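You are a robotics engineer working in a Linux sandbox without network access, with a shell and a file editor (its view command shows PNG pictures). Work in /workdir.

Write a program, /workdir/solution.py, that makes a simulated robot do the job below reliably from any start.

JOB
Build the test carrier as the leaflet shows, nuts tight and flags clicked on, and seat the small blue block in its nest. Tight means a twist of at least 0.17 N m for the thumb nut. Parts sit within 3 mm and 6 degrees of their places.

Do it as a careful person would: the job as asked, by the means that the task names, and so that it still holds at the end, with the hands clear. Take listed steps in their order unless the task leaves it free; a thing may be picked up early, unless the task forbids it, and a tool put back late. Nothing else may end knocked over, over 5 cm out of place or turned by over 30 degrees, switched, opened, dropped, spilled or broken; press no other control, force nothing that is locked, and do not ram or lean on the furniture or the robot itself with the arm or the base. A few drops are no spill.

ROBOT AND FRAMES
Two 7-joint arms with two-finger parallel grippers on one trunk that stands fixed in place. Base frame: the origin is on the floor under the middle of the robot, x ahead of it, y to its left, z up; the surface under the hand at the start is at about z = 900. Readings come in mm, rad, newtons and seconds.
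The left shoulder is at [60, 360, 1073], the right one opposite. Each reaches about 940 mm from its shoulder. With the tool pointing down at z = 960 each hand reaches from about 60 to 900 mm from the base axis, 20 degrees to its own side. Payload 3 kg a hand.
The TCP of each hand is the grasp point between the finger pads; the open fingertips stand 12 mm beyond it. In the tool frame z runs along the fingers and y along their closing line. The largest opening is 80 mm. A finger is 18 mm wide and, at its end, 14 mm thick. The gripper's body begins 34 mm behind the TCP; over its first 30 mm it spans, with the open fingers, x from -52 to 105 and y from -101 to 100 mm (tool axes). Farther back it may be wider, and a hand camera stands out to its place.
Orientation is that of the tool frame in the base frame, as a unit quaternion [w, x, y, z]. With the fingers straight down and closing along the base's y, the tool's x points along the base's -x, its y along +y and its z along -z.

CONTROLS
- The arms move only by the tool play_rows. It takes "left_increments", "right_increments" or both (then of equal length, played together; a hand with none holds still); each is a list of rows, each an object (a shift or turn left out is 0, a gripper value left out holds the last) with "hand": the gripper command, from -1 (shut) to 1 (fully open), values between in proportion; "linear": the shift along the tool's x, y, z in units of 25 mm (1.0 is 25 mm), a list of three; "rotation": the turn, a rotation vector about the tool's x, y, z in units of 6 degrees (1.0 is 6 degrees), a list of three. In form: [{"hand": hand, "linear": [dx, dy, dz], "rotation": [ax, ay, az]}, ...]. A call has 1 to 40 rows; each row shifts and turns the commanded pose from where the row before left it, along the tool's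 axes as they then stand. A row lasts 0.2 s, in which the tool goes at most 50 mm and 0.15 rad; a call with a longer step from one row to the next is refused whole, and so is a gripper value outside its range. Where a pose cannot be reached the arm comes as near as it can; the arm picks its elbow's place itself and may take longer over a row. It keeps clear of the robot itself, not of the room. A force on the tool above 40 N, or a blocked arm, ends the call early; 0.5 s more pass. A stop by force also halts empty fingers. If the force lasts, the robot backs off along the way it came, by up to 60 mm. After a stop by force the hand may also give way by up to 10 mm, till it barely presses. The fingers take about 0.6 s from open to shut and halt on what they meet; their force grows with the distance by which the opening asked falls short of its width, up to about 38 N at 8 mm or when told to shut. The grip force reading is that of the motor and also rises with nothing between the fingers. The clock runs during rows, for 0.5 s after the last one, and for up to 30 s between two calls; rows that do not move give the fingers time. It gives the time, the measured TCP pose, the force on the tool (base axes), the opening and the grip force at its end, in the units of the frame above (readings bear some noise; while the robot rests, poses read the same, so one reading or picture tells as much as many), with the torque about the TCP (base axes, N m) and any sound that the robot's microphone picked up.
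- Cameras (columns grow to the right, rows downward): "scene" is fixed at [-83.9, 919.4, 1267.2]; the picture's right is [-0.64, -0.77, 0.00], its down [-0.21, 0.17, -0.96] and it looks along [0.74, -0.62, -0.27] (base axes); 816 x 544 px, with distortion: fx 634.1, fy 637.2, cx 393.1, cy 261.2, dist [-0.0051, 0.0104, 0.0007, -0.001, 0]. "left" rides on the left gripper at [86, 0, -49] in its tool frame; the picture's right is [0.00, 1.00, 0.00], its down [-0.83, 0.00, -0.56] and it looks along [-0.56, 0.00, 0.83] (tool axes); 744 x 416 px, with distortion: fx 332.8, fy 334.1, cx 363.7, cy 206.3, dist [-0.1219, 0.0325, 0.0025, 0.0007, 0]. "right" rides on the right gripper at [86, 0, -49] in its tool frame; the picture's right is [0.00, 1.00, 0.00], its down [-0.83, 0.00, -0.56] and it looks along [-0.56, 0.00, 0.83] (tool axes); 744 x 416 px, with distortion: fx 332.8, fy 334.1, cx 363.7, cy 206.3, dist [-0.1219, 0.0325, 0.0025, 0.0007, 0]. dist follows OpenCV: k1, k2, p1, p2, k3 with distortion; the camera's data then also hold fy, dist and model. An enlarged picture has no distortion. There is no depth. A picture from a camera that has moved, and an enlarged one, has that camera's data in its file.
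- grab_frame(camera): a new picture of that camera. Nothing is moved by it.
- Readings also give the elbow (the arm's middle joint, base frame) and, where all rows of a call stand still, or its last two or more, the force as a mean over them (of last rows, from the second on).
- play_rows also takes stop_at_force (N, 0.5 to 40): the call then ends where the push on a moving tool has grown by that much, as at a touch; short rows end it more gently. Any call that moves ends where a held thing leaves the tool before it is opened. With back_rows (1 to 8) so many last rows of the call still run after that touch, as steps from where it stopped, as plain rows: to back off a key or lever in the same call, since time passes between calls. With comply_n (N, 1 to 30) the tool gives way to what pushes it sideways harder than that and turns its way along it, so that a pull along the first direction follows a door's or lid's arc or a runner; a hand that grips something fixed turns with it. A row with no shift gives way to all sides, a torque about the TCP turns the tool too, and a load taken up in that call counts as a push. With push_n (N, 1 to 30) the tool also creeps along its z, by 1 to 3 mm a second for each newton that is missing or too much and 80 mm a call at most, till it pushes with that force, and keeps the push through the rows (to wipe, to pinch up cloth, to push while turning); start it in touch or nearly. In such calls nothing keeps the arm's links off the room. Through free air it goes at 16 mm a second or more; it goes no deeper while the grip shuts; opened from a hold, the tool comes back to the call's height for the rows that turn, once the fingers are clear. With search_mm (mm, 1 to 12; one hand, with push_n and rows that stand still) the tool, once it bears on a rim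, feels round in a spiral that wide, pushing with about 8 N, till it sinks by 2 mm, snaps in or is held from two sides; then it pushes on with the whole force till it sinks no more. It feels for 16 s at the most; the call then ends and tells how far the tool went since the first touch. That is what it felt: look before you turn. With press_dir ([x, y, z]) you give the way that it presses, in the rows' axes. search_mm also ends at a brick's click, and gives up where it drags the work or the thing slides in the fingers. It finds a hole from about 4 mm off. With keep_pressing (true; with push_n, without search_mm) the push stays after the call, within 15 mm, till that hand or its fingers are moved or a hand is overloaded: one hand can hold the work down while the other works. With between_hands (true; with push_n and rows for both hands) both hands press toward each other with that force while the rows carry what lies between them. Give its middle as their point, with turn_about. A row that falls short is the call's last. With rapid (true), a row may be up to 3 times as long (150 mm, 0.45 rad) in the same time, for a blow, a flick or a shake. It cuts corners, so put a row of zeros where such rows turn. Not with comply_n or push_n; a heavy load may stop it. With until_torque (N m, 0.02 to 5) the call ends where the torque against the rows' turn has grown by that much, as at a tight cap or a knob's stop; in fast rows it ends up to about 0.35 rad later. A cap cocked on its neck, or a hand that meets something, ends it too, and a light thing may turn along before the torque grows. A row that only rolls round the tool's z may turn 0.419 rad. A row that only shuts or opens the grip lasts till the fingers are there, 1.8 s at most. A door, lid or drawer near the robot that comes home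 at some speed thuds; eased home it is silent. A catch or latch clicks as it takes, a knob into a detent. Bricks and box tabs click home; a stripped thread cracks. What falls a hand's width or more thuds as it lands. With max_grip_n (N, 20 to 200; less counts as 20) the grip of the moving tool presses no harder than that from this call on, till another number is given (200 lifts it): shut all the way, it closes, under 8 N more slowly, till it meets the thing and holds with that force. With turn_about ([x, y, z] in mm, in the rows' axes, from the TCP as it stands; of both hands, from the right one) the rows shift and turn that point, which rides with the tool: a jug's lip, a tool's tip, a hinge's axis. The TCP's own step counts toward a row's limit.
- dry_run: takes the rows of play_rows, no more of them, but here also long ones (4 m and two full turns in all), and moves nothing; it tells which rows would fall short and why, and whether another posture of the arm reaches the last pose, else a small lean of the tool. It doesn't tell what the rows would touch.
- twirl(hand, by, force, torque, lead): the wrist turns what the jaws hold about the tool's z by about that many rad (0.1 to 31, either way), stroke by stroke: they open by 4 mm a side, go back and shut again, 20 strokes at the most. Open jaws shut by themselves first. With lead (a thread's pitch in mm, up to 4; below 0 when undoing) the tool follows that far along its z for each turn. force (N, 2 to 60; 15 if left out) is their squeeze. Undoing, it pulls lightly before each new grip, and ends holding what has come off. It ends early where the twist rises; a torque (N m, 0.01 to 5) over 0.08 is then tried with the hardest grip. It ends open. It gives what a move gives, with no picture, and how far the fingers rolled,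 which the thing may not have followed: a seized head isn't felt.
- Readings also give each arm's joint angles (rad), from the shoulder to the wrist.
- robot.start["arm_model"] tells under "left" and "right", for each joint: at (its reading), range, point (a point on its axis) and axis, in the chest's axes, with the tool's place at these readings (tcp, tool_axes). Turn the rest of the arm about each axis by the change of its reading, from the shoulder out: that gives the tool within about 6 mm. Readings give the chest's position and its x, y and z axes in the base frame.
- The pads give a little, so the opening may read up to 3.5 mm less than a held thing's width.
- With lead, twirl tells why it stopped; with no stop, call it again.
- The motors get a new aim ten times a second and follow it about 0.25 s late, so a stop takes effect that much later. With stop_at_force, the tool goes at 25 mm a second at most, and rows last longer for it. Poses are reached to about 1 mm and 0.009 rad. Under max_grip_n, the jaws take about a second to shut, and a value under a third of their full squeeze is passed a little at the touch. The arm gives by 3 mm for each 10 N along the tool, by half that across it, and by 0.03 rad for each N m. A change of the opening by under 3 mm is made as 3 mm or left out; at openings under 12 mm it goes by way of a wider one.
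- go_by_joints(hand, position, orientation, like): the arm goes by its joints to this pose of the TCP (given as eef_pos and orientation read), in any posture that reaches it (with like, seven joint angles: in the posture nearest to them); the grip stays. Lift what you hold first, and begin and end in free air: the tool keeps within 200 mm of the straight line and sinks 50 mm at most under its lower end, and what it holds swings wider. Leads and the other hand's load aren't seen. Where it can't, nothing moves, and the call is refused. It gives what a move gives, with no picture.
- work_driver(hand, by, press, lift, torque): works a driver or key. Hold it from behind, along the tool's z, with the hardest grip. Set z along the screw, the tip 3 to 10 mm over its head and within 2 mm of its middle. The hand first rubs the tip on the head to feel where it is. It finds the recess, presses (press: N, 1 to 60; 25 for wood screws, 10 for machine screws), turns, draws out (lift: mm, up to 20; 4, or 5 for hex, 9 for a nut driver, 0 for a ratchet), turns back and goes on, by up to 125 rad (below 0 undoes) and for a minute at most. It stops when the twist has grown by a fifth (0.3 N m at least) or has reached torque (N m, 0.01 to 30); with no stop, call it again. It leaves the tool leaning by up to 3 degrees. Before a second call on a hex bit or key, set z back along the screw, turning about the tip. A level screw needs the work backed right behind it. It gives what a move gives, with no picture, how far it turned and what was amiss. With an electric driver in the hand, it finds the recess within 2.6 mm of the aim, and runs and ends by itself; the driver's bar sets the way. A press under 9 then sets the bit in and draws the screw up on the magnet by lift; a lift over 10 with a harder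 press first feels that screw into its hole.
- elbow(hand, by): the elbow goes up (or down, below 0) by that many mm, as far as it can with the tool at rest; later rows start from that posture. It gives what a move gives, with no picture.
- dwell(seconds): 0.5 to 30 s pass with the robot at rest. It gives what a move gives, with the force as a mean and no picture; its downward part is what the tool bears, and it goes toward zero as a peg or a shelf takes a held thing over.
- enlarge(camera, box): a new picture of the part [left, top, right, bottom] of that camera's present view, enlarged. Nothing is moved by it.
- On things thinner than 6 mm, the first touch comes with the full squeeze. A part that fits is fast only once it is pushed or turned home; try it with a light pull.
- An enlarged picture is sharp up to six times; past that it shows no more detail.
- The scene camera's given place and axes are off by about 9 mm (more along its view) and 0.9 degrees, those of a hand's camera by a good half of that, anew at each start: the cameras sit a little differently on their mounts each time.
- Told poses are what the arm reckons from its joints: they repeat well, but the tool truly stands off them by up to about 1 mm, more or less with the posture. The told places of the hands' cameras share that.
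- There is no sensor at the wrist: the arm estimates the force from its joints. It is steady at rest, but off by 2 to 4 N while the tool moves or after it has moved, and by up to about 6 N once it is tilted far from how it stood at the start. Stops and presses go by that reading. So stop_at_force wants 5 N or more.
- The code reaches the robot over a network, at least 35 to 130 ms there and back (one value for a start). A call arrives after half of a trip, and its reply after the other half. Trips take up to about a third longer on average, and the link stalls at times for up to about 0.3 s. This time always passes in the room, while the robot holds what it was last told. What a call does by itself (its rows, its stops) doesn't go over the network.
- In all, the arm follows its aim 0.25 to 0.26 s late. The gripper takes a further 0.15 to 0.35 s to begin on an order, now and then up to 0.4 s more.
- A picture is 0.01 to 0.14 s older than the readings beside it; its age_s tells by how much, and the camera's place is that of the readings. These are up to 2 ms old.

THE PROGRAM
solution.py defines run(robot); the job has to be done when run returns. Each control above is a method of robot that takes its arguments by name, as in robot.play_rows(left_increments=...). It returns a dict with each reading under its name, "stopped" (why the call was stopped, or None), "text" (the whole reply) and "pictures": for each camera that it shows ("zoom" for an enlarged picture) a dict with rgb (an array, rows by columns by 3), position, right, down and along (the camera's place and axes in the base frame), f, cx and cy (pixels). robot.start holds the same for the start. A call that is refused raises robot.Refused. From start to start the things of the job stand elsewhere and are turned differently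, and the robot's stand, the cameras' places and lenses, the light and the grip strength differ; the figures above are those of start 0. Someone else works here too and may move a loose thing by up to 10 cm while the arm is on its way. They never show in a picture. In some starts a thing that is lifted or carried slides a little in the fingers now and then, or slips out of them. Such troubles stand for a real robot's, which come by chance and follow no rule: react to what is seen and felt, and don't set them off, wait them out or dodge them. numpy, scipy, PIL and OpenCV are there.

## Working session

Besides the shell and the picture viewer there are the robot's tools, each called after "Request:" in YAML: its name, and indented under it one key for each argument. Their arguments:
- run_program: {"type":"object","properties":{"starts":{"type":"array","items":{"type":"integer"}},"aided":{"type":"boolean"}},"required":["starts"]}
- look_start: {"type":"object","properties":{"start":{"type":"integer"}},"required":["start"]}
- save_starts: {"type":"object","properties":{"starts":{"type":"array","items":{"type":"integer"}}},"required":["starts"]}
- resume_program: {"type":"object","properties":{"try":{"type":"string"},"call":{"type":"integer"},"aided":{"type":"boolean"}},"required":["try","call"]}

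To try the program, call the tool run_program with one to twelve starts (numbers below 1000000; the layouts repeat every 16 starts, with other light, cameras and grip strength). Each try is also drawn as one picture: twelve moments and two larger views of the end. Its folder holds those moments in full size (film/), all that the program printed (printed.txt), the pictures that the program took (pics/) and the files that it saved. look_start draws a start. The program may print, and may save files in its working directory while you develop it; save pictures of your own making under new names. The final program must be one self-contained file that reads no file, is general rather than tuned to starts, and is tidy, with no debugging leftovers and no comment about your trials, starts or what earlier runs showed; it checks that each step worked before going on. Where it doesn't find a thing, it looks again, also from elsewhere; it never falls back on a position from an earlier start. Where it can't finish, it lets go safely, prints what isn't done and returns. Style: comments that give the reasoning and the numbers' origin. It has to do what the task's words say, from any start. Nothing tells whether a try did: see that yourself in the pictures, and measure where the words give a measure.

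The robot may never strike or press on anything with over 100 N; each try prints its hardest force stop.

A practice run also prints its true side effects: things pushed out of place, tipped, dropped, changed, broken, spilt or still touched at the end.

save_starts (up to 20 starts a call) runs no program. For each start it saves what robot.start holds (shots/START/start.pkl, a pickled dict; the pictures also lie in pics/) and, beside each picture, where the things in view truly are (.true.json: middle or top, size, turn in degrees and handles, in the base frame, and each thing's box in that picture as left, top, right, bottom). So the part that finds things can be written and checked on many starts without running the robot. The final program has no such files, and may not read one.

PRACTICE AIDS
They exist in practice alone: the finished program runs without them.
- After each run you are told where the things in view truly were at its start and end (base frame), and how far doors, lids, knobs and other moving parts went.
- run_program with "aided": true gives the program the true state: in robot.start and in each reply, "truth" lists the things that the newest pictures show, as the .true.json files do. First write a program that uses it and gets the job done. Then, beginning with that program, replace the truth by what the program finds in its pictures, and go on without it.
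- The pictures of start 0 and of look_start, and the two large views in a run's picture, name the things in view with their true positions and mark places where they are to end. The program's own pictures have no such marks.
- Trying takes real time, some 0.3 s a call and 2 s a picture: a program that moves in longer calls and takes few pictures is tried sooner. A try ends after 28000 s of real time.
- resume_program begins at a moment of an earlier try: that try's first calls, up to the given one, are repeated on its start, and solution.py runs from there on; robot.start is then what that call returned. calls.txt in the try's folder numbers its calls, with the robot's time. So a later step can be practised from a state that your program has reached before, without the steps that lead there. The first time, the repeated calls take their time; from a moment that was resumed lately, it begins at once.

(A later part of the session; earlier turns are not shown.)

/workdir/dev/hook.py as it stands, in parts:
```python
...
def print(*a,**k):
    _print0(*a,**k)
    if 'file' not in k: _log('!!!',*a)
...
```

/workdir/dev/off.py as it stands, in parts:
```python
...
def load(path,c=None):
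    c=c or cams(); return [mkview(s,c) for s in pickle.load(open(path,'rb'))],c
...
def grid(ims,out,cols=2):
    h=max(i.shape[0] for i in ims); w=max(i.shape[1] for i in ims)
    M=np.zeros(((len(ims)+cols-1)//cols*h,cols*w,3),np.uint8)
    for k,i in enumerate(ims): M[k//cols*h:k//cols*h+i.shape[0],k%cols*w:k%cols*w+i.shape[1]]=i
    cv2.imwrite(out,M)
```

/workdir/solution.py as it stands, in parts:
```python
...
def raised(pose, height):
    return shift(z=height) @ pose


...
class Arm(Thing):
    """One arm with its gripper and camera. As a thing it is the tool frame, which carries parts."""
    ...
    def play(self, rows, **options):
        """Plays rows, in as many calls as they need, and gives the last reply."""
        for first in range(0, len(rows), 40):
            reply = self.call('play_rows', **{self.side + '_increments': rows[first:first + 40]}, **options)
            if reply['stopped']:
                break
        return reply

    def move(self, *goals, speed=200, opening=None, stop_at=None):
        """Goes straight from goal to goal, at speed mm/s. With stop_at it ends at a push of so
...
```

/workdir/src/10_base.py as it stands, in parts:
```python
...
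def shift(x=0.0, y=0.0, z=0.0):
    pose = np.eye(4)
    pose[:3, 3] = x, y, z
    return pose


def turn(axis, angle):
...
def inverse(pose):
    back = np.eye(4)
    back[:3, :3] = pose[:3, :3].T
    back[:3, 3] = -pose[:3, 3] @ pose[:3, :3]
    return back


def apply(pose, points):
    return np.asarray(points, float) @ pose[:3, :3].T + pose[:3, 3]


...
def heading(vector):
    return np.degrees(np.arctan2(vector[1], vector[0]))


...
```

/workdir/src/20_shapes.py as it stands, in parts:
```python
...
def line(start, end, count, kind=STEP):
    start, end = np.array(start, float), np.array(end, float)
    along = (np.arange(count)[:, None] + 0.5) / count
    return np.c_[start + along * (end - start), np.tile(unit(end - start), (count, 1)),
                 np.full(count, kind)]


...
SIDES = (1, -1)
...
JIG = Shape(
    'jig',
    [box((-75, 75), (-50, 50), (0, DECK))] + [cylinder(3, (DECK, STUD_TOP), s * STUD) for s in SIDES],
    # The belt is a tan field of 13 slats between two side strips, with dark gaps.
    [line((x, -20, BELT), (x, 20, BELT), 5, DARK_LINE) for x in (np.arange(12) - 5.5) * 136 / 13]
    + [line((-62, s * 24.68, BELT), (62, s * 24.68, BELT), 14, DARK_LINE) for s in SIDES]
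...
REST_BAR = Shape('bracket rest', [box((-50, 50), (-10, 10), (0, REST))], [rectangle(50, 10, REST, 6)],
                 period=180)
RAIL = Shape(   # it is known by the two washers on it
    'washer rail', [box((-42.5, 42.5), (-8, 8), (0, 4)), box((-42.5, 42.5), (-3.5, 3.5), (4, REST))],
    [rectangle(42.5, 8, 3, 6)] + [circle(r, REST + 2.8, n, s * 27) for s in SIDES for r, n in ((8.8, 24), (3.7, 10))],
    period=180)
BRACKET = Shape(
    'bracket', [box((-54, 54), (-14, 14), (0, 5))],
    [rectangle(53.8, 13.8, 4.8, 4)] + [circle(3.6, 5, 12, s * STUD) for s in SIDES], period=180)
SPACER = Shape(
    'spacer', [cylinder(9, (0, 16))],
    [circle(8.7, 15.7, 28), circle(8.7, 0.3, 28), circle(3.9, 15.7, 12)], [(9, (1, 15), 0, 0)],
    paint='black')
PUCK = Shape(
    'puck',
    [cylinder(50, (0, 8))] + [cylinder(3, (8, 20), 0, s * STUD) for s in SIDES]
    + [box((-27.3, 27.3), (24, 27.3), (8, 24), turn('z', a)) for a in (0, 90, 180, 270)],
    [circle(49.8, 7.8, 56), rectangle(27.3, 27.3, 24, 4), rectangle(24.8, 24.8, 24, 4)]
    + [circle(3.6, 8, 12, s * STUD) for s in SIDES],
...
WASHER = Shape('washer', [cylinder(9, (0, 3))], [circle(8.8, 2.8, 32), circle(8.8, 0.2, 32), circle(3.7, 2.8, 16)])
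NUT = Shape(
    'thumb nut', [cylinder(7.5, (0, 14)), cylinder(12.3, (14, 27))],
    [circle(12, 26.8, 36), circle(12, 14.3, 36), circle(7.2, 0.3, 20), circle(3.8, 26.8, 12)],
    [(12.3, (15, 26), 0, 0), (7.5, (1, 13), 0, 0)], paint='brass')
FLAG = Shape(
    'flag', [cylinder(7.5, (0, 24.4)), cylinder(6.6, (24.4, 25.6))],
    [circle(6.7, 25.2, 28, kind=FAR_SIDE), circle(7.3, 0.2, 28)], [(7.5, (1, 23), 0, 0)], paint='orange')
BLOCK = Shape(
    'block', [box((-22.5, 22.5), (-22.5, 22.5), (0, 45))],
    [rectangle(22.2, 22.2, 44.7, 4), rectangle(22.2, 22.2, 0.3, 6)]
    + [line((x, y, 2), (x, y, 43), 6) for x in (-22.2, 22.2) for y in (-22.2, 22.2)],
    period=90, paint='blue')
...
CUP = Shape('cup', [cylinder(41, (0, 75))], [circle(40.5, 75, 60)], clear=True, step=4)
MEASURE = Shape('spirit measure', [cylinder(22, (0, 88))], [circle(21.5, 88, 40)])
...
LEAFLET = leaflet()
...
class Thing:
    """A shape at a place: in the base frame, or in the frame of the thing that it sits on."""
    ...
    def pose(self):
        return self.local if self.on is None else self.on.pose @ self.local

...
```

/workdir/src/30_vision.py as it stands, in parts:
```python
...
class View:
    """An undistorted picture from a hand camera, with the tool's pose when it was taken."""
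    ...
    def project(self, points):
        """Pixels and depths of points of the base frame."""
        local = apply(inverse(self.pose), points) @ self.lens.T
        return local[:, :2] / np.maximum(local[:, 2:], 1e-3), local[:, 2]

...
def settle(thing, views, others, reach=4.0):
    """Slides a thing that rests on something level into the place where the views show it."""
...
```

View /workdir/pics/a.png

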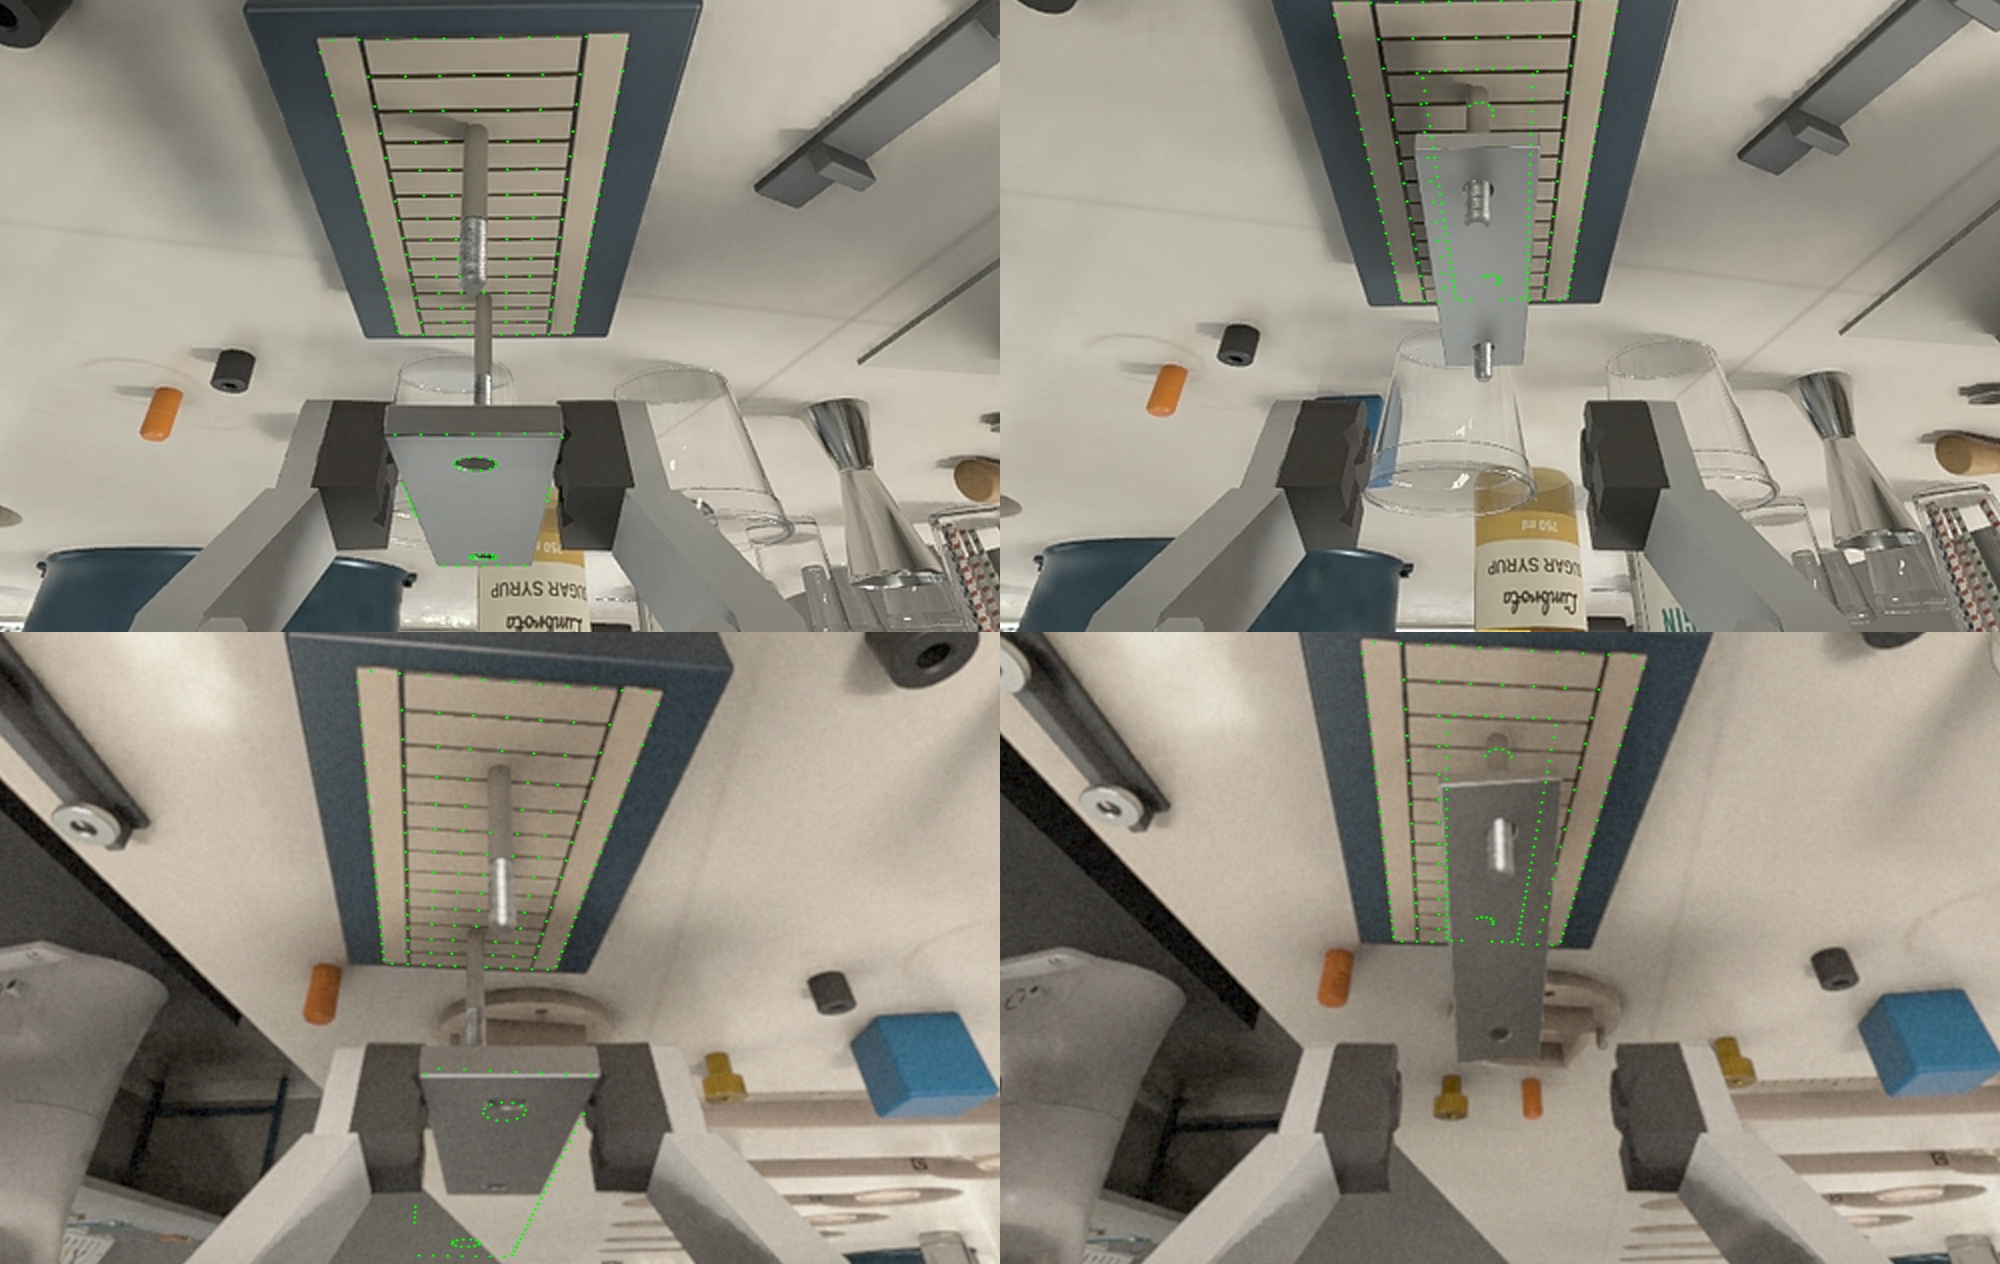

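View /workdir/runs/013_start13/film.png

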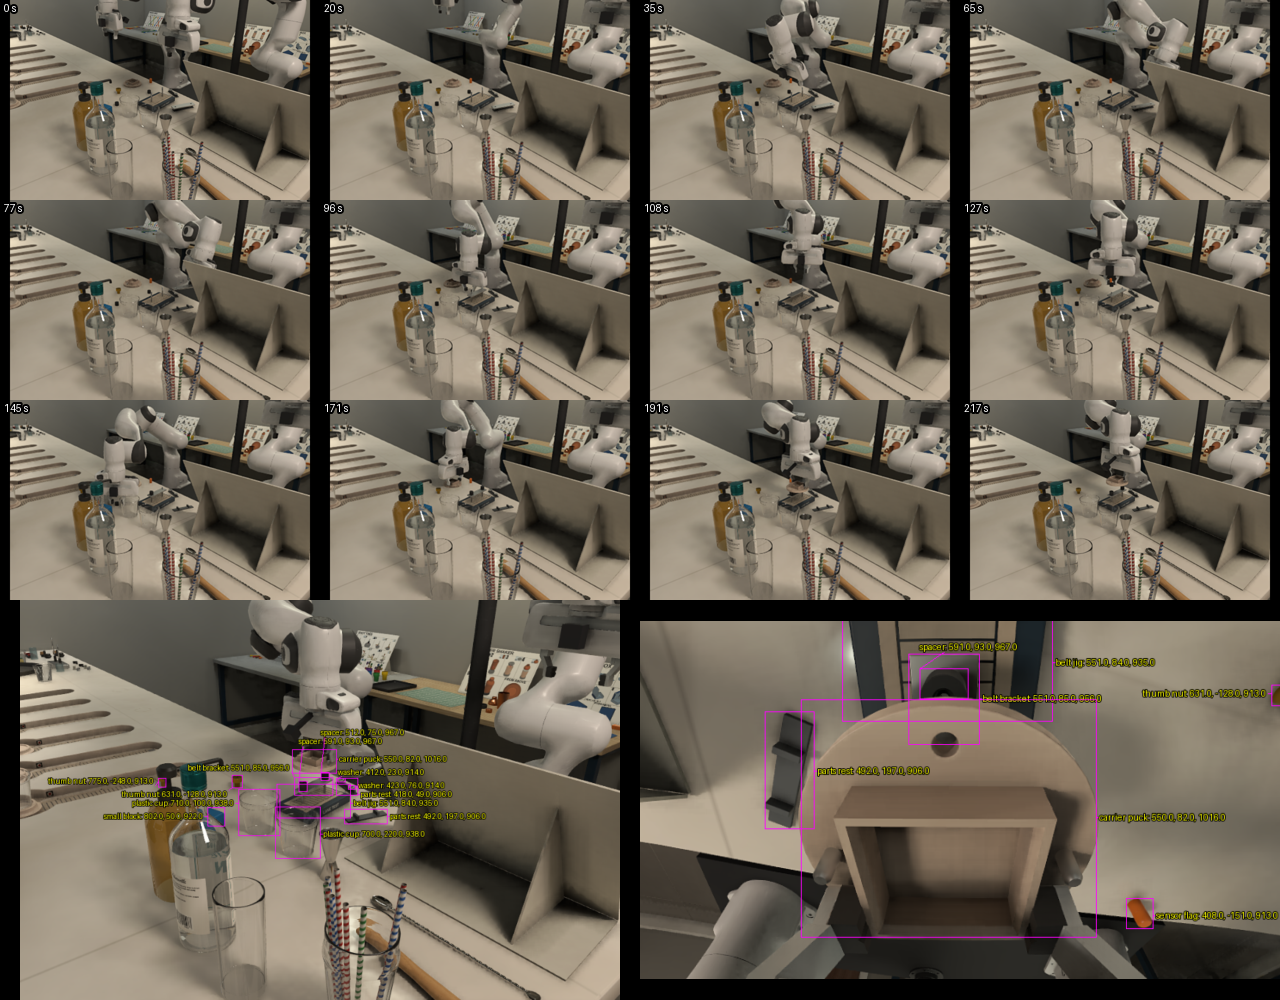

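```bash
cd /workdir; cat >> dev/off.py <<'EOF'
NAMES={s.name:s for s in (JIG,REST_BAR,RAIL,BRACKET,SPACER,PUCK,WASHER,NUT,FLAG,BLOCK,CUP,MEASURE,LEAFLET)}
def runview(run,n):
    d=pickle.load(open(f'/workdir/runs/{run}/view{n:03d}.pkl','rb'))
    v=View(d['pic'],d['tool'],Thing(None,d['mount']),d['opening']); v.rgb=d['pic']['rgb']; v.truth=d['truth']; v.side=d['side']
    v.things=[Thing(NAMES[a],b) for a,b,c in d['things']]; v.held=[t for t,(a,b,c) in zip(v.things,d['things']) if c]
    return v
def rect(v,F,u,w,k=1.5):
    a,b=np.meshgrid(np.arange(u[0],u[1],1/k),np.arange(w[1],w[0],-1/k))
    uv=v.project(apply(F,np.c_[a.ravel(),b.ravel(),0*a.ravel()]))[0].astype(np.float32).reshape(*a.shape,2)
    return cv2.remap(v.rgb[...,::-1].copy(),uv[...,0],uv[...,1],cv2.INTER_CUBIC)
EOF
cat > /tmp/s.py <<'EOF'
exec(open('/workdir/dev/off.py').read())
ims=[]
for run,n in (('013_start13',12),('013_start13',9),('013_start2',17),('013_start9',12),('013_start11',12)):
    v=runview(run,n); J=v.things[0]; settle(J,[v],[],3)
    eye=v.pose[:3,3]; st=min((apply(J.pose,(s*40,0,0)) for s in SIDES),key=lambda p:np.linalg.norm(p-eye))
    F=shift(*st)@turn('z',heading(eye-st)+90)@turn('x',90)
    im=rect(v,F,(-8,8),(18,78),16)
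    for u in (-3.5,-3,-2.5,2.5,3,3.5):
        for y in range(0,960,80): cv2.line(im,(int((u+8)*16),y),(int((u+8)*16),y+8),(0,255,0) if abs(u)==3 else (0,0,255))
    ims.append(im)
grid(ims,'pics/a.png',5)
EOF
python /tmp/s.py
```

```text
(no output)
```

View /workdir/pics/a.png

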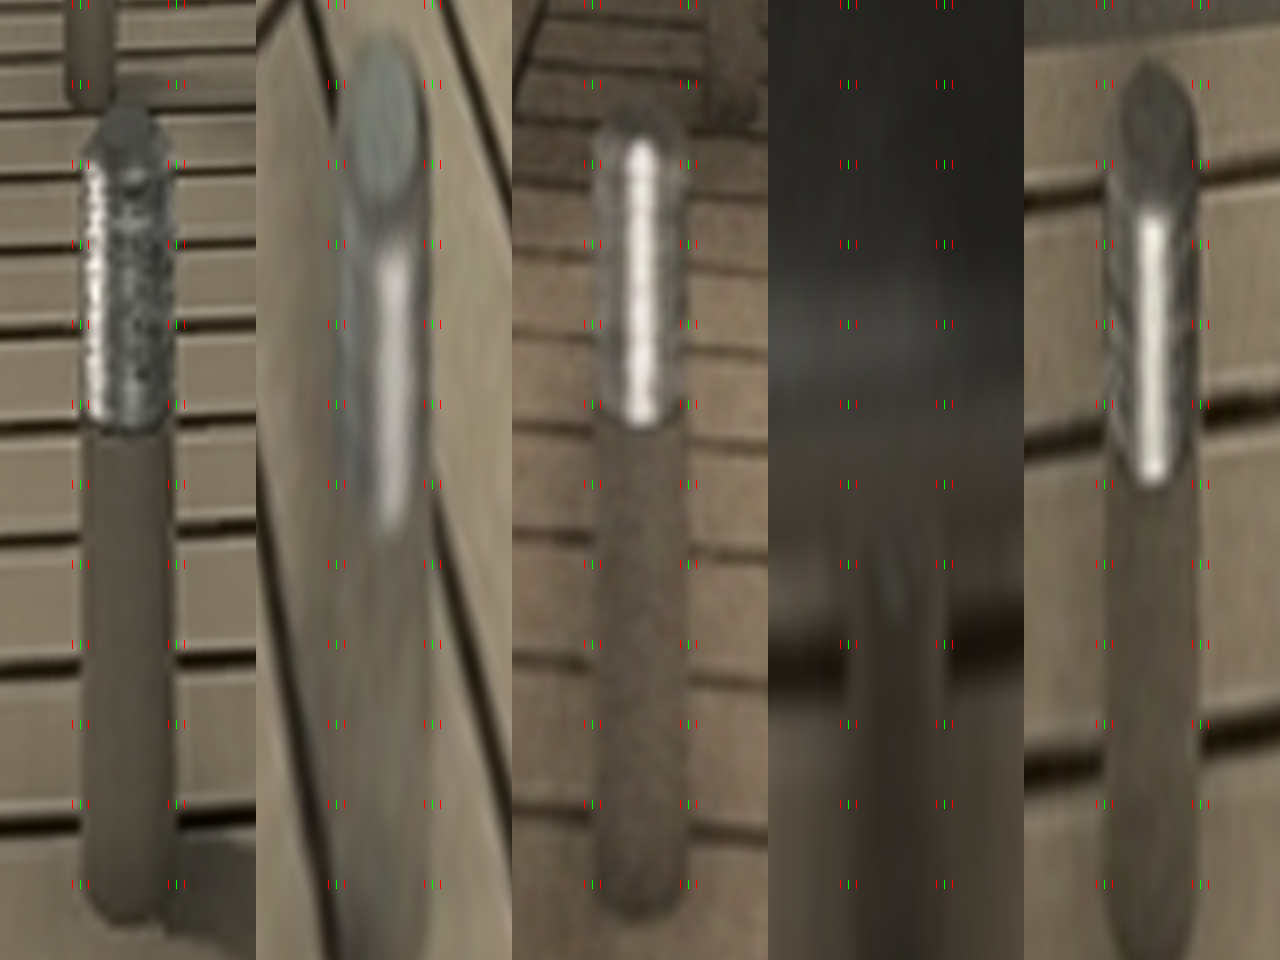

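```bash
cd /workdir; sed -n 36,44p runs/013_start13/calls.txt | cut -c1-200; cat > dev/exp.sh <<'EOF'
#!/bin/sh
# exp.sh FILE: src + hook + an experiment's run()
cd /workdir; cat src/*.py dev/hook.py $1 > solution.py; python -m py_compile solution.py
EOF
chmod +x dev/exp.sh; cat > dev/e1.py <<'EOF'

def tr(r,name):
    return [(t['centre'],t['yaw'],t.get('tilt')) for t in r.get('truth') or [] if t['name']==name]
def run(robot):
    arm=Arm(robot,'right',dict(robot.start))
    P=arm.pose; print(P[:3,3])
    down=list(P[:3,:3].T@(0,0,-1))
    r=arm.play([{}]*3,push_n=8,search_mm=2,press_dir=down)
    print(r['text'][:1500])
    r=robot.grab_frame(camera='right'); print(tr(r,'belt bracket'),tr(r,'belt jig'))
    Q=arm.pose; print(Q[:3,3])
    if Q[2,3]>P[2,3]-3: return
    base=raised(Q,P[2,3]-Q[2,3])
    for ax in (0,1):
      for d in (-1.2,-0.8,-0.4,0,0.4,0.8,1.2):
        T=shift(*(turn('z',12)[:3,ax]*d))@base
        arm.move(raised(T,4),speed=30); arm.move(raised(T,3))
        r=arm.move(raised(T,-5),speed=10,stop_at=7)
        print(ax,d,'stop' if r['stopped'] else 'pass',turn('z',-12)[:2,:2]@(arm.pose-base)[:2,3],(arm.pose-base)[2,3].round(1),turn('z',-12)[:3,:3]@r['right_ft_force'])
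    r=robot.grab_frame(camera='right'); print(tr(r,'belt bracket'),tr(r,'belt jig'))
EOF
dev/exp.sh dev/e1.py
```

```text
36 78.9 s enlarge
37 80.6 s play_rows
38 81.8 s play_rows
39 83.5 s play_rows
40 85.1 s play_rows
41 86.2 s play_rows
42 88.0 s play_rows
43 88.1 s enlarge
44 89.9 s play_rows
```

Request:
resume_program:
  try: "runs/013_start13"
  call: 40
  aided: true

```text
start 13: the program ran to its end; ended at 149 s after 45 calls; force stops 0; side effects: tc bracket is still touched; picture: runs/014_start13/film.png
truly, at the start (base frame, mm): belt jig middle [551.0, 84.0, 935.0], turned 12.0 degrees; belt bracket middle [492.0, 197.0, 915.0], turned -14.0 degrees; carrier puck middle [506.0, -190.0, 912.0], turned 101.0 degrees; spacer middle [505.0, -37.0, 908.0], turned -165.0 degrees; washer middle [423.0, 76.0, 914.0], turned -103.0 degrees; spacer middle [709.0, -13.0, 908.0], turned 4.0 degrees; washer middle [412.0, 23.0, 914.0], turned -103.0 degrees; small block middle [802.0, 50.0, 922.0], turned 18.0 degrees; thumb nut middle [775.0, -248.0, 913.0], turned -105.0 degrees; sensor flag middle [763.0, -57.0, 913.0], turned -167.0 degrees; thumb nut middle [631.0, -128.0, 913.0], turned 0.0 degrees; sensor flag middle [408.0, -151.0, 913.0], turned -37.0 degrees; parts rest middle [492.0, 197.0, 906.0], turned -14.0 degrees; plastic cup middle [700.0, 220.0, 938.0], turned -90.0 degrees; plastic cup middle [710.0, 100.0, 938.0], turned -90.0 degrees; parts rest middle [418.0, 49.0, 906.0], turned -13.0 degrees
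truly, at the end (base frame, mm): belt jig middle [551.0, 84.0, 935.0], turned 12.0 degrees; belt bracket middle [551.0, 85.0, 956.0], turned 13.0 degrees; carrier puck middle [506.0, -190.0, 912.0], turned 101.0 degrees; spacer middle [505.0, -37.0, 908.0], turned -165.0 degrees; washer middle [423.0, 76.0, 914.0], turned -103.0 degrees; spacer middle [709.0, -13.0, 908.0], turned 4.0 degrees; washer middle [412.0, 23.0, 914.0], turned -103.0 degrees; small block middle [802.0, 50.0, 922.0], turned 18.0 degrees; thumb nut middle [775.0, -248.0, 913.0], turned -105.0 degrees; sensor flag middle [763.0, -57.0, 913.0], turned -167.0 degrees; thumb nut middle [631.0, -128.0, 913.0], turned 0.0 degrees; sensor flag middle [408.0, -151.0, 913.0], turned -37.0 degrees; parts rest middle [418.0, 49.0, 906.0], turned -13.0 degrees; parts rest middle [492.0, 197.0, 906.0], turned -14.0 degrees; plastic cup middle [710.0, 100.0, 938.0], turned -90.0 degrees; plastic cup middle [700.0, 220.0, 938.0], turned -90.0 degrees
truly, parts that move: sugar syrup pump slides from 0 (shut) to 13 (open) mm: -0 at the start, -0 to -0 on the way, -0 at the end
[506.3  73.8 963.7]
clock: 90.1
left_eef_pos: [339.5, 519.9, 1250.3]
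left_orientation: [-0.002, -0.001, 1.0, 0.0]
left_ft_force: [-1.2, 1.5, -0.1]
left_mean force: [-1.15, 1.68, -0.28]
left_wrist_torque: [-0.19, -0.21, -0.02]
left_width: 80.0
left_finger_force: 0.1
left_joint angles: [-0.171, -0.749, -0.222, 2.262, -0.152, 1.616, -0.34]
left_elbow: [-97.0, 351.1, 1358.9]
right_eef_pos: [505.6, 73.2, 937.3]
right_orientation: [0.137, -0.108, 0.985, 0.014]
right_ft_force: [-0.7, -0.9, 0.6]
right_mean force: [-1.0, 0.74, 4.31]
right_wrist_torque: [-0.06, 0.0, -0.02]
right_width: 27.5
right_finger_force: 35.0
right_joint angles: [-0.152, 0.538, 0.998, 2.047, -0.934, 0.747, 1.203]
right_elbow: [268.0, -322.1, 1322.0]
right joints allow a turn about the tool's z of: [1.047, -4.887]
the right tool went since the first touch: [-0.7, -0.6, -26.2]
chest position: [0.1, 0.0, 1073.1]
chest axes: [[1.0, 0.0, 0.0], [0.0, 1.0, 0.0], [0.0, 0.0, 1.0]]
stopped in row 3 (right hand): it sank and bears again, or is held from two sides; the commanded pose is now the measured one
[([551.0, 84.0, 930.0], 13.0, 0)] [([551.0, 84.0, 935.0], 12.0, 0)]
[505.6  73.2 937.3]
0 -1.2 stop [-0.45 -0.21] 0.0 [ 3.72 -0.79  0.1 ]
0 -0.8 stop [-0.43 -0.11] 0.0 [ 4.86 -0.73  0.2 ]
0 -0.4 stop [-0.73 -0.05] -0.2 [ 4.18 -0.07  1.7 ]
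0 0 stop [-0.78  0.68] 0.1 [-1.33 -1.45  0.3 ]
0 0.4 stop [0.65 0.17] 0.0 [-0.74 -1.07  1.5 ]
0 0.8 stop [ 0.88 -0.19] -0.2 [-0.83 -0.54  0.1 ]
0 1.2 stop [0.82 0.03] 1.5 [-2.92 -1.22 -0.2 ]
1 -1.2 stop [ 0.6  -0.54] -0.1 [-0.89  3.05 -1.1 ]
1 -0.8 stop [ 0.05 -0.73] 0.0 [-0.73  4.25 -0.6 ]
1 -0.4 stop [ 0.29 -0.57] -0.2 [ 1.55  4.88 -0.3 ]
1 0 stop [ 0.39 -0.59] -0.1 [ 0.78 -0.17 -0.2 ]
1 0.4 stop [-0.25  0.77] -0.1 [-0.31 -1.47  0.1 ]
1 0.8 stop [-0.17  0.65] 0.0 [ 0.66 -0.24  0.6 ]
1 1.2 stop [0.01 0.51] -0.1 [-0.57 -3.66  0.8 ]
[([551.0, 85.0, 956.0], 13.0, 0)] [([551.0, 84.0, 935.0], 12.0, 0)]
```

```bash
cd /workdir; cat > dev/e1.py <<'EOF'

def tr(r,name):
    return [(t['centre'],t['yaw'],t.get('tilt')) for t in r.get('truth') or [] if t['name']==name]
def run(robot):
    arm=Arm(robot,'right',dict(robot.start))
    P=arm.pose; C=shift(551,84,956)@turn('z',12); held=inverse(P)@C
    rng=np.random.default_rng(1)
    def tool(x,y,z,a): return C@shift(x,y,z)@turn('z',a)@inverse(held)
    for trial in range(16):
        o=np.r_[rng.uniform(-1,1,2),0,rng.uniform(-0.7,0.7)]
        if trial:
            arm.move(tool(*(o+(0,0,3,0))),speed=30)
            r=arm.move(tool(*(o+(0,0,-5,0))),speed=10,stop_at=7)
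            if not r['stopped']: print(trial,'pass at once'); continue
        z0=arm.pose[2,3]-P[2,3]; depth=(1.5,2.5)[trial%2]; amp=(1.2,1.8)[trial//2%2]; out=[]
        for k in range(6):
            d=np.array([np.cos(k*1.2),np.sin(k*1.2),0,0])*amp; e=np.array([-d[1],d[0],0,0]); w=np.array([0,0,0,0.8*amp])
            b=o+(0,0,z0-depth,0)
            r=arm.move(*[tool(*(b+s)) for s in (d,-d,e,-e,w,-w,0*w)],speed=6)
            out.append((round(arm.pose[2,3]-P[2,3]-z0,1),r['right_ft_force'][2]))
            if arm.pose[2,3]-P[2,3]-z0<-0.6*depth:
                r=arm.move(tool(*(o+(0,0,-7,0))),speed=10,stop_at=7)
                if not r['stopped']: break
                z0=arm.pose[2,3]-P[2,3]; out.append(('again',round(z0,1)))
        print(trial,o,depth,amp,out,r['clock'])
    r=robot.grab_frame(camera='right'); print(tr(r,'belt bracket'),tr(r,'belt jig'))
EOF
dev/exp.sh dev/e1.py
```

```text
(no output)
```

Request:
resume_program:
  try: "runs/013_start13"
  call: 40
  aided: true

```text
start 13: the program crashed; ended at 240 s after 56 calls; force stops 1, the hardest at 40 N; side effects: tc bracket is still touched; picture: runs/015_start13/film.png
truly, at the start (base frame, mm): belt jig middle [551.0, 84.0, 935.0], turned 12.0 degrees; belt bracket middle [492.0, 197.0, 915.0], turned -14.0 degrees; carrier puck middle [506.0, -190.0, 912.0], turned 101.0 degrees; spacer middle [505.0, -37.0, 908.0], turned -165.0 degrees; washer middle [423.0, 76.0, 914.0], turned -103.0 degrees; spacer middle [709.0, -13.0, 908.0], turned 4.0 degrees; washer middle [412.0, 23.0, 914.0], turned -103.0 degrees; small block middle [802.0, 50.0, 922.0], turned 18.0 degrees; thumb nut middle [775.0, -248.0, 913.0], turned -105.0 degrees; sensor flag middle [763.0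, -57.0, 913.0], turned -167.0 degrees; thumb nut middle [631.0, -128.0, 913.0], turned 0.0 degrees; sensor flag middle [408.0, -151.0, 913.0], turned -37.0 degrees; parts rest middle [492.0, 197.0, 906.0], turned -14.0 degrees; plastic cup middle [700.0, 220.0, 938.0], turned -90.0 degrees; plastic cup middle [710.0, 100.0, 938.0], turned -90.0 degrees; parts rest middle [418.0, 49.0, 906.0], turned -13.0 degrees
truly, at the end (base frame, mm): belt jig middle [550.0, 84.0, 935.0], turned 12.0 degrees; belt bracket middle [551.0, 84.0, 958.0], turned 12.0 degrees; carrier puck middle [506.0, -190.0, 912.0], turned 101.0 degrees; spacer middle [505.0, -37.0, 908.0], turned -165.0 degrees; washer middle [423.0, 76.0, 914.0], turned -103.0 degrees; spacer middle [709.0, -13.0, 908.0], turned 4.0 degrees; washer middle [412.0, 23.0, 914.0], turned -103.0 degrees; small block middle [802.0, 50.0, 922.0], turned 18.0 degrees; thumb nut middle [775.0, -248.0, 913.0], turned -105.0 degrees; sensor flag middle [763.0, -57.0, 913.0], turned -167.0 degrees; thumb nut middle [631.0, -128.0, 913.0], turned 0.0 degrees; sensor flag middle [408.0, -151.0, 913.0], turned -37.0 degrees; parts rest middle [418.0, 49.0, 906.0], turned -13.0 degrees; parts rest middle [492.0, 197.0, 906.0], turned -14.0 degrees; plastic cup middle [710.0, 100.0, 938.0], turned -90.0 degrees; main switch middle [391.0, 50.0, 770.0], turned to 0.0 degrees (shut 0.0, open 90.0)
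truly, parts that move: main switch turns from 0 (shut) to 90 (open) degrees: 0 at the start, 0 to 0 on the way, 0 at the end
0 [ 0.02  0.9   0.   -0.5 ] 1.5 1.2 [(np.float64(0.0), 4.7), (np.float64(0.0), 10.4), (np.float64(-0.1), 13.0), (np.float64(-0.4), 16.2), (np.float64(-0.6), 18.6), (np.float64(-0.8), 20.0)] 107.5
1 [ 0.9  -0.38  0.   -0.11] 2.5 1.2 [(np.float64(0.0), 7.4), (np.float64(0.3), 12.5), (np.float64(0.2), 17.2), (np.float64(-0.1), 22.8), (np.float64(-1.7), 25.7), ('again', np.float64(-2.5)), (np.float64(0.0), 8.2)] 135.2
2 pass at once
3 pass at once
4 pass at once
5 pass at once
6 [-0.59 -0.48  0.    0.35] 1.5 1.8 [(np.float64(0.0), 3.3), (np.float64(-1.8), 2.1)] 158.1
7 pass at once
8 [0.92 0.45 0.   0.06] 1.5 1.2 [(np.float64(0.1), 2.7), (np.float64(0.1), 5.0), (np.float64(0.0), 10.8), (np.float64(0.0), 14.4), (np.float64(-0.1), 19.6), (np.float64(-0.1), 20.3)] 186.4
9 [-0.45 -0.68  0.    0.66] 2.5 1.2 [(np.float64(0.0), 9.7), (np.float64(0.0), 15.4), (np.float64(-8.6), 1.0), ('again', np.float64(-9.1)), (np.float64(-3.0), 0.5)] 207.8
10 pass at once
Traceback (most recent call last):
  File "solution.py", line 1491, in run
    r=arm.move(*[tool(*(b+s)) for s in (d,-d,e,-e,w,-w,0*w)],speed=6)
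  File "solution.py", line 775, in move
    raise Trouble(f"the {self.side} hand stopped {miss:.0f} mm short ({reply['stopped']})")
<run_path>.Trouble: the right hand stopped 3 mm short (stopped in row 11 (right hand): the force on the tool passed its limit at 40 N (the readings are from after the stop); the commanded pose is now the measured one)
```

```bash
cd /workdir; cat runs/01[34]_start*/log.txt | grep -o "stopped in row.*" | sed 's/row [0-9]*/row N/; s/left/right/' | sort | uniq -c; cat runs/015_start13/log.txt | sed 's/stopped in row.*/STOP/' | cut -c1-150 | head -60
```

```text
      2 stopped in row N (right hand): it sank and bears again, or is held from two sides; the commanded pose is now the measured one
     42 stopped in row N (right hand): the force on the tool changed by as much as was asked; the commanded pose now lies on the row's line, as far along as the tool got
  #1 t89 r play_ n15 [506.3  74.  963.7 -77.9 -16.1   0.7] F [-4.1, -3.2, 4.7] w 27.5 (7s) 
  #2 t93 r play_ n17 [506.2  74.2 963.7 -77.9 -16.    0.1] F [-5.5, -8.9, 10.4] w 27.5 (8s) 
  #3 t97 r play_ n17 [506.   74.3 963.6 -78.1 -16.6   0.7] F [-6.8, -14.4, 13.0] w 27.5 (7s) 
  #4 t101 r play_ n16 [506.1  74.3 963.3 -77.9 -16.3   0.3] F [-6.6, -15.0, 16.2] w 27.5 (8s) 
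  #5 t104 r play_ n14 [506.2  74.6 963.1 -78.3 -16.2   0.5] F [-8.9, -17.5, 18.6] w 27.5 (6s) 
  #6 t108 r play_ n14 [506.4  74.7 962.9 -77.7 -16.3   0.3] F [-8.5, -19.0, 20.0] w 27.5 (7s) 
!!! 0 [ 0.02  0.9   0.   -0.5 ] 1.5 1.2 [(np.float64(0.0), 4.7), (np.float64(0.0), 10.4), (np.float64(-0.1), 13.0), (np.float64(-0.4), 16.2), (np.floa
  #7 t109 r play_ n3 [506.4  74.7 962.9 -77.6 -16.1   0.4] F [-9.1, -16.3, 13.1] w 27.5 (2s) 
  #8 t110 r play_ n3 stop7 [506.5  74.6 962.9 -77.6 -16.    0.3] F [-3.2, -2.9, 1.9] w 27.5 (3s) STOP
  #9 t114 r play_ n16 [506.6  74.4 962.9 -77.6 -16.4   0.7] F [-5.6, -3.8, 7.4] w 27.5 (7s) 
  #10 t118 r play_ n16 [506.9  74.5 963.2 -77.5 -16.3   0.5] F [-6.9, -5.8, 12.5] w 27.5 (6s) 
  #11 t122 r play_ n17 [506.9  74.5 963.1 -77.8 -16.6   0.7] F [-5.6, -5.2, 17.2] w 27.5 (8s) 
  #12 t126 r play_ n17 [507.2  74.5 962.8 -77.4 -16.2   0.6] F [-7.6, -5.8, 22.8] w 27.5 (7s) 
  #13 t130 r play_ n17 [507.5  74.7 961.2 -77.5 -16.3   0.4] F [-5.4, -2.1, 25.7] w 27.5 (8s) 
  #14 t131 r play_ n3 stop7 [507.6  74.3 961.2 -77.4 -16.1   0.4] F [-4.8, -1.8, 1.2] w 27.5 (3s) STOP
  #15 t135 r play_ n16 [507.7  74.4 961.2 -77.5 -15.8   0.4] F [-6.9, -3.6, 8.2] w 27.5 (7s) 
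!!! 1 [ 0.9  -0.38  0.   -0.11] 2.5 1.2 [(np.float64(0.0), 7.4), (np.float64(0.3), 12.5), (np.float64(0.2), 17.2), (np.float64(-0.1), 22.8), (np.float
  #16 t136 r play_ n3 [507.7  73.8 962.  -77.2 -16.4   0.6] F [-4.2, 0.5, -3.5] w 27.5 (3s) 
  #17 t138 r play_ n2 stop7 [507.8  73.8 961.1 -77.1 -16.5   0.6] F [-2.9, 0.2, -0.7] w 27.5 (2s) 
!!! 2 pass at once
  #18 t139 r play_ n4 [506.7  73.2 965.  -77.2 -16.    0.3] F [0.6, 4.6, -1.9] w 27.5 (2s) 
  #19 t140 r play_ n4 stop7 [506.3  74.2 961.  -77.6 -16.3   0.3] F [2.6, 1.1, 2.0] w 27.5 (2s) 
!!! 3 pass at once
  #20 t142 r play_ n3 [506.3  74.4 964.5 -78.  -15.9   0.9] F [5.3, 2.6, -3.1] w 27.5 (2s) 
  #21 t143 r play_ n3 stop7 [506.1  74.1 961.  -77.7 -16.8   0.5] F [4.8, 1.3, 2.2] w 27.5 (2s) 
!!! 4 pass at once
  #22 t144 r play_ n3 [506.5  73.6 964.  -77.4 -15.8   0.5] F [6.3, 4.4, -3.2] w 27.5 (3s) 
  #23 t145 r play_ n3 stop7 [506.3  73.9 961.7 -77.6 -16.5   0.6] F [7.3, 2.8, 0.7] w 27.5 (3s) 
!!! 5 pass at once
  #24 t147 r play_ n3 [506.   73.  964.1 -77.2 -16.1   0.7] F [6.4, 6.4, -3.8] w 27.5 (2s) 
  #25 t148 r play_ n3 stop7 [505.9  73.1 960.9 -77.2 -16.5   0.5] F [3.1, 2.0, 1.3] w 27.5 (3s) STOP
  #26 t152 r play_ n18 [505.3  72.6 960.9 -77.1 -16.1   0.5] F [4.5, 3.0, 3.3] w 27.5 (7s) 
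  #27 t157 r play_ n20 [505.3  72.9 959.1 -77.2 -16.6   0.5] F [1.8, 3.7, 2.1] w 27.5 (9s) 
  #28 t158 r play_ n2 stop7 [505.2  72.6 957.6 -77.2 -16.4   0.6] F [2.1, 3.0, 2.9] w 27.5 (2s) 
!!! 6 [-0.59 -0.48  0.    0.35] 1.5 1.8 [(np.float64(0.0), 3.3), (np.float64(-1.8), 2.1)] 158.1
  #29 t160 r play_ n4 [505.3  73.1 964.4 -76.7 -15.6   0.7] F [0.0, 0.6, -2.0] w 27.5 (2s) 
  #30 t161 r play_ n3 stop7 [506.1  72.7 959.  -76.5 -15.9   0.3] F [1.0, -0.9, 0.4] w 27.5 (2s) 
!!! 7 pass at once
  #31 t162 r play_ n4 [506.1  73.7 965.7 -77.5 -16.6   0.3] F [-3.1, -1.9, -2.1] w 27.5 (3s) 
  #32 t164 r play_ n4 stop7 [506.4  73.9 961.  -77.2 -16.    0.6] F [-2.8, -2.5, -0.5] w 27.5 (2s) STOP
  #33 t168 r play_ n16 [506.7  74.4 961.1 -77.5 -16.4   0.3] F [-5.4, -6.3, 2.7] w 27.5 (6s) 
  #34 t172 r play_ n16 [506.8  74.4 961.1 -77.5 -16.1   0.8] F [-5.9, -6.7, 5.0] w 27.5 (6s) 
  #35 t175 r play_ n16 [506.9  74.5 961.  -77.4 -16.3   0.2] F [-9.7, -10.0, 10.8] w 27.5 (7s) 
  #36 t179 r play_ n16 [507.   74.5 961.  -77.3 -16.4   0.6] F [-10.0, -10.7, 14.4] w 27.5 (6s) 
  #37 t183 r play_ n15 [507.1  74.6 960.9 -77.7 -16.2   0.4] F [-11.7, -11.1, 19.6] w 27.5 (6s) 
  #38 t186 r play_ n15 [507.2  74.5 960.9 -77.1 -16.2   0.8] F [-12.1, -11.9, 20.3] w 27.5 (7s) 
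!!! 8 [0.92 0.45 0.   0.06] 1.5 1.2 [(np.float64(0.1), 2.7), (np.float64(0.1), 5.0), (np.float64(0.0), 10.8), (np.float64(0.0), 14.4), (np.float64(-0.
  #39 t188 r play_ n4 [507.2  74.4 960.9 -77.  -16.4   0.6] F [-7.6, -3.4, 7.9] w 27.5 (2s) 
  #40 t189 r play_ n2 stop7 [507.   74.  960.7 -76.6 -16.4   0.4] F [-4.4, -2.2, 3.9] w 27.5 (2s) STOP
  #41 t193 r play_ n16 [506.9  74.1 960.7 -76.9 -16.    0.7] F [-2.4, -3.5, 9.7] w 27.5 (6s) 
  #42 t197 r play_ n16 [506.9  73.9 960.7 -76.6 -16.4   0.7] F [-0.7, -2.8, 15.4] w 27.5 (7s) 
  #43 t201 r play_ n17 [506.2  73.  952.1 -76.8 -16.2   0.4] F [0.6, 5.2, 1.0] w 27.5 (7s) 
  #44 t202 r play_ n3 stop7 [506.3  72.8 954.6 -76.7 -16.3   0.5] F [0.3, 2.6, 0.8] w 27.5 (3s) STOP
  #45 t207 r play_ n17 [506.1  72.5 951.6 -76.6 -16.2   0.3] F [2.0, 6.7, 0.5] w 27.5 (8s) 
  #46 t208 r play_ n3 stop7 [506.   72.7 955.2 -76.7 -16.1   0.3] F [1.4, 8.5, -2.6] w 27.5 (3s) 
!!! 9 [-0.45 -0.68  0.    0.66] 2.5 1.2 [(np.float64(0.0), 9.7), (np.float64(0.0), 15.4), (np.float64(-8.6), 1.0), ('again', np.float64(-9.1)), (np.fl
  #47 t209 r play_ n4 [506.1  72.6 967.3 -76.8 -16.2   0.7] F [-1.9, 4.4, -2.8] w 27.5 (2s) 
  #48 t211 r play_ n5 stop7 [506.   72.8 960.  -77.2 -16.6   0.8] F [-0.3, 4.4, 1.3] w 27.5 (3s) 
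!!! 10 pass at once
  #49 t212 r play_ n4 [506.7  73.  965.1 -77.  -15.7   0.5] F [-3.9, 2.6, -2.9] w 27.5 (3s) 
```

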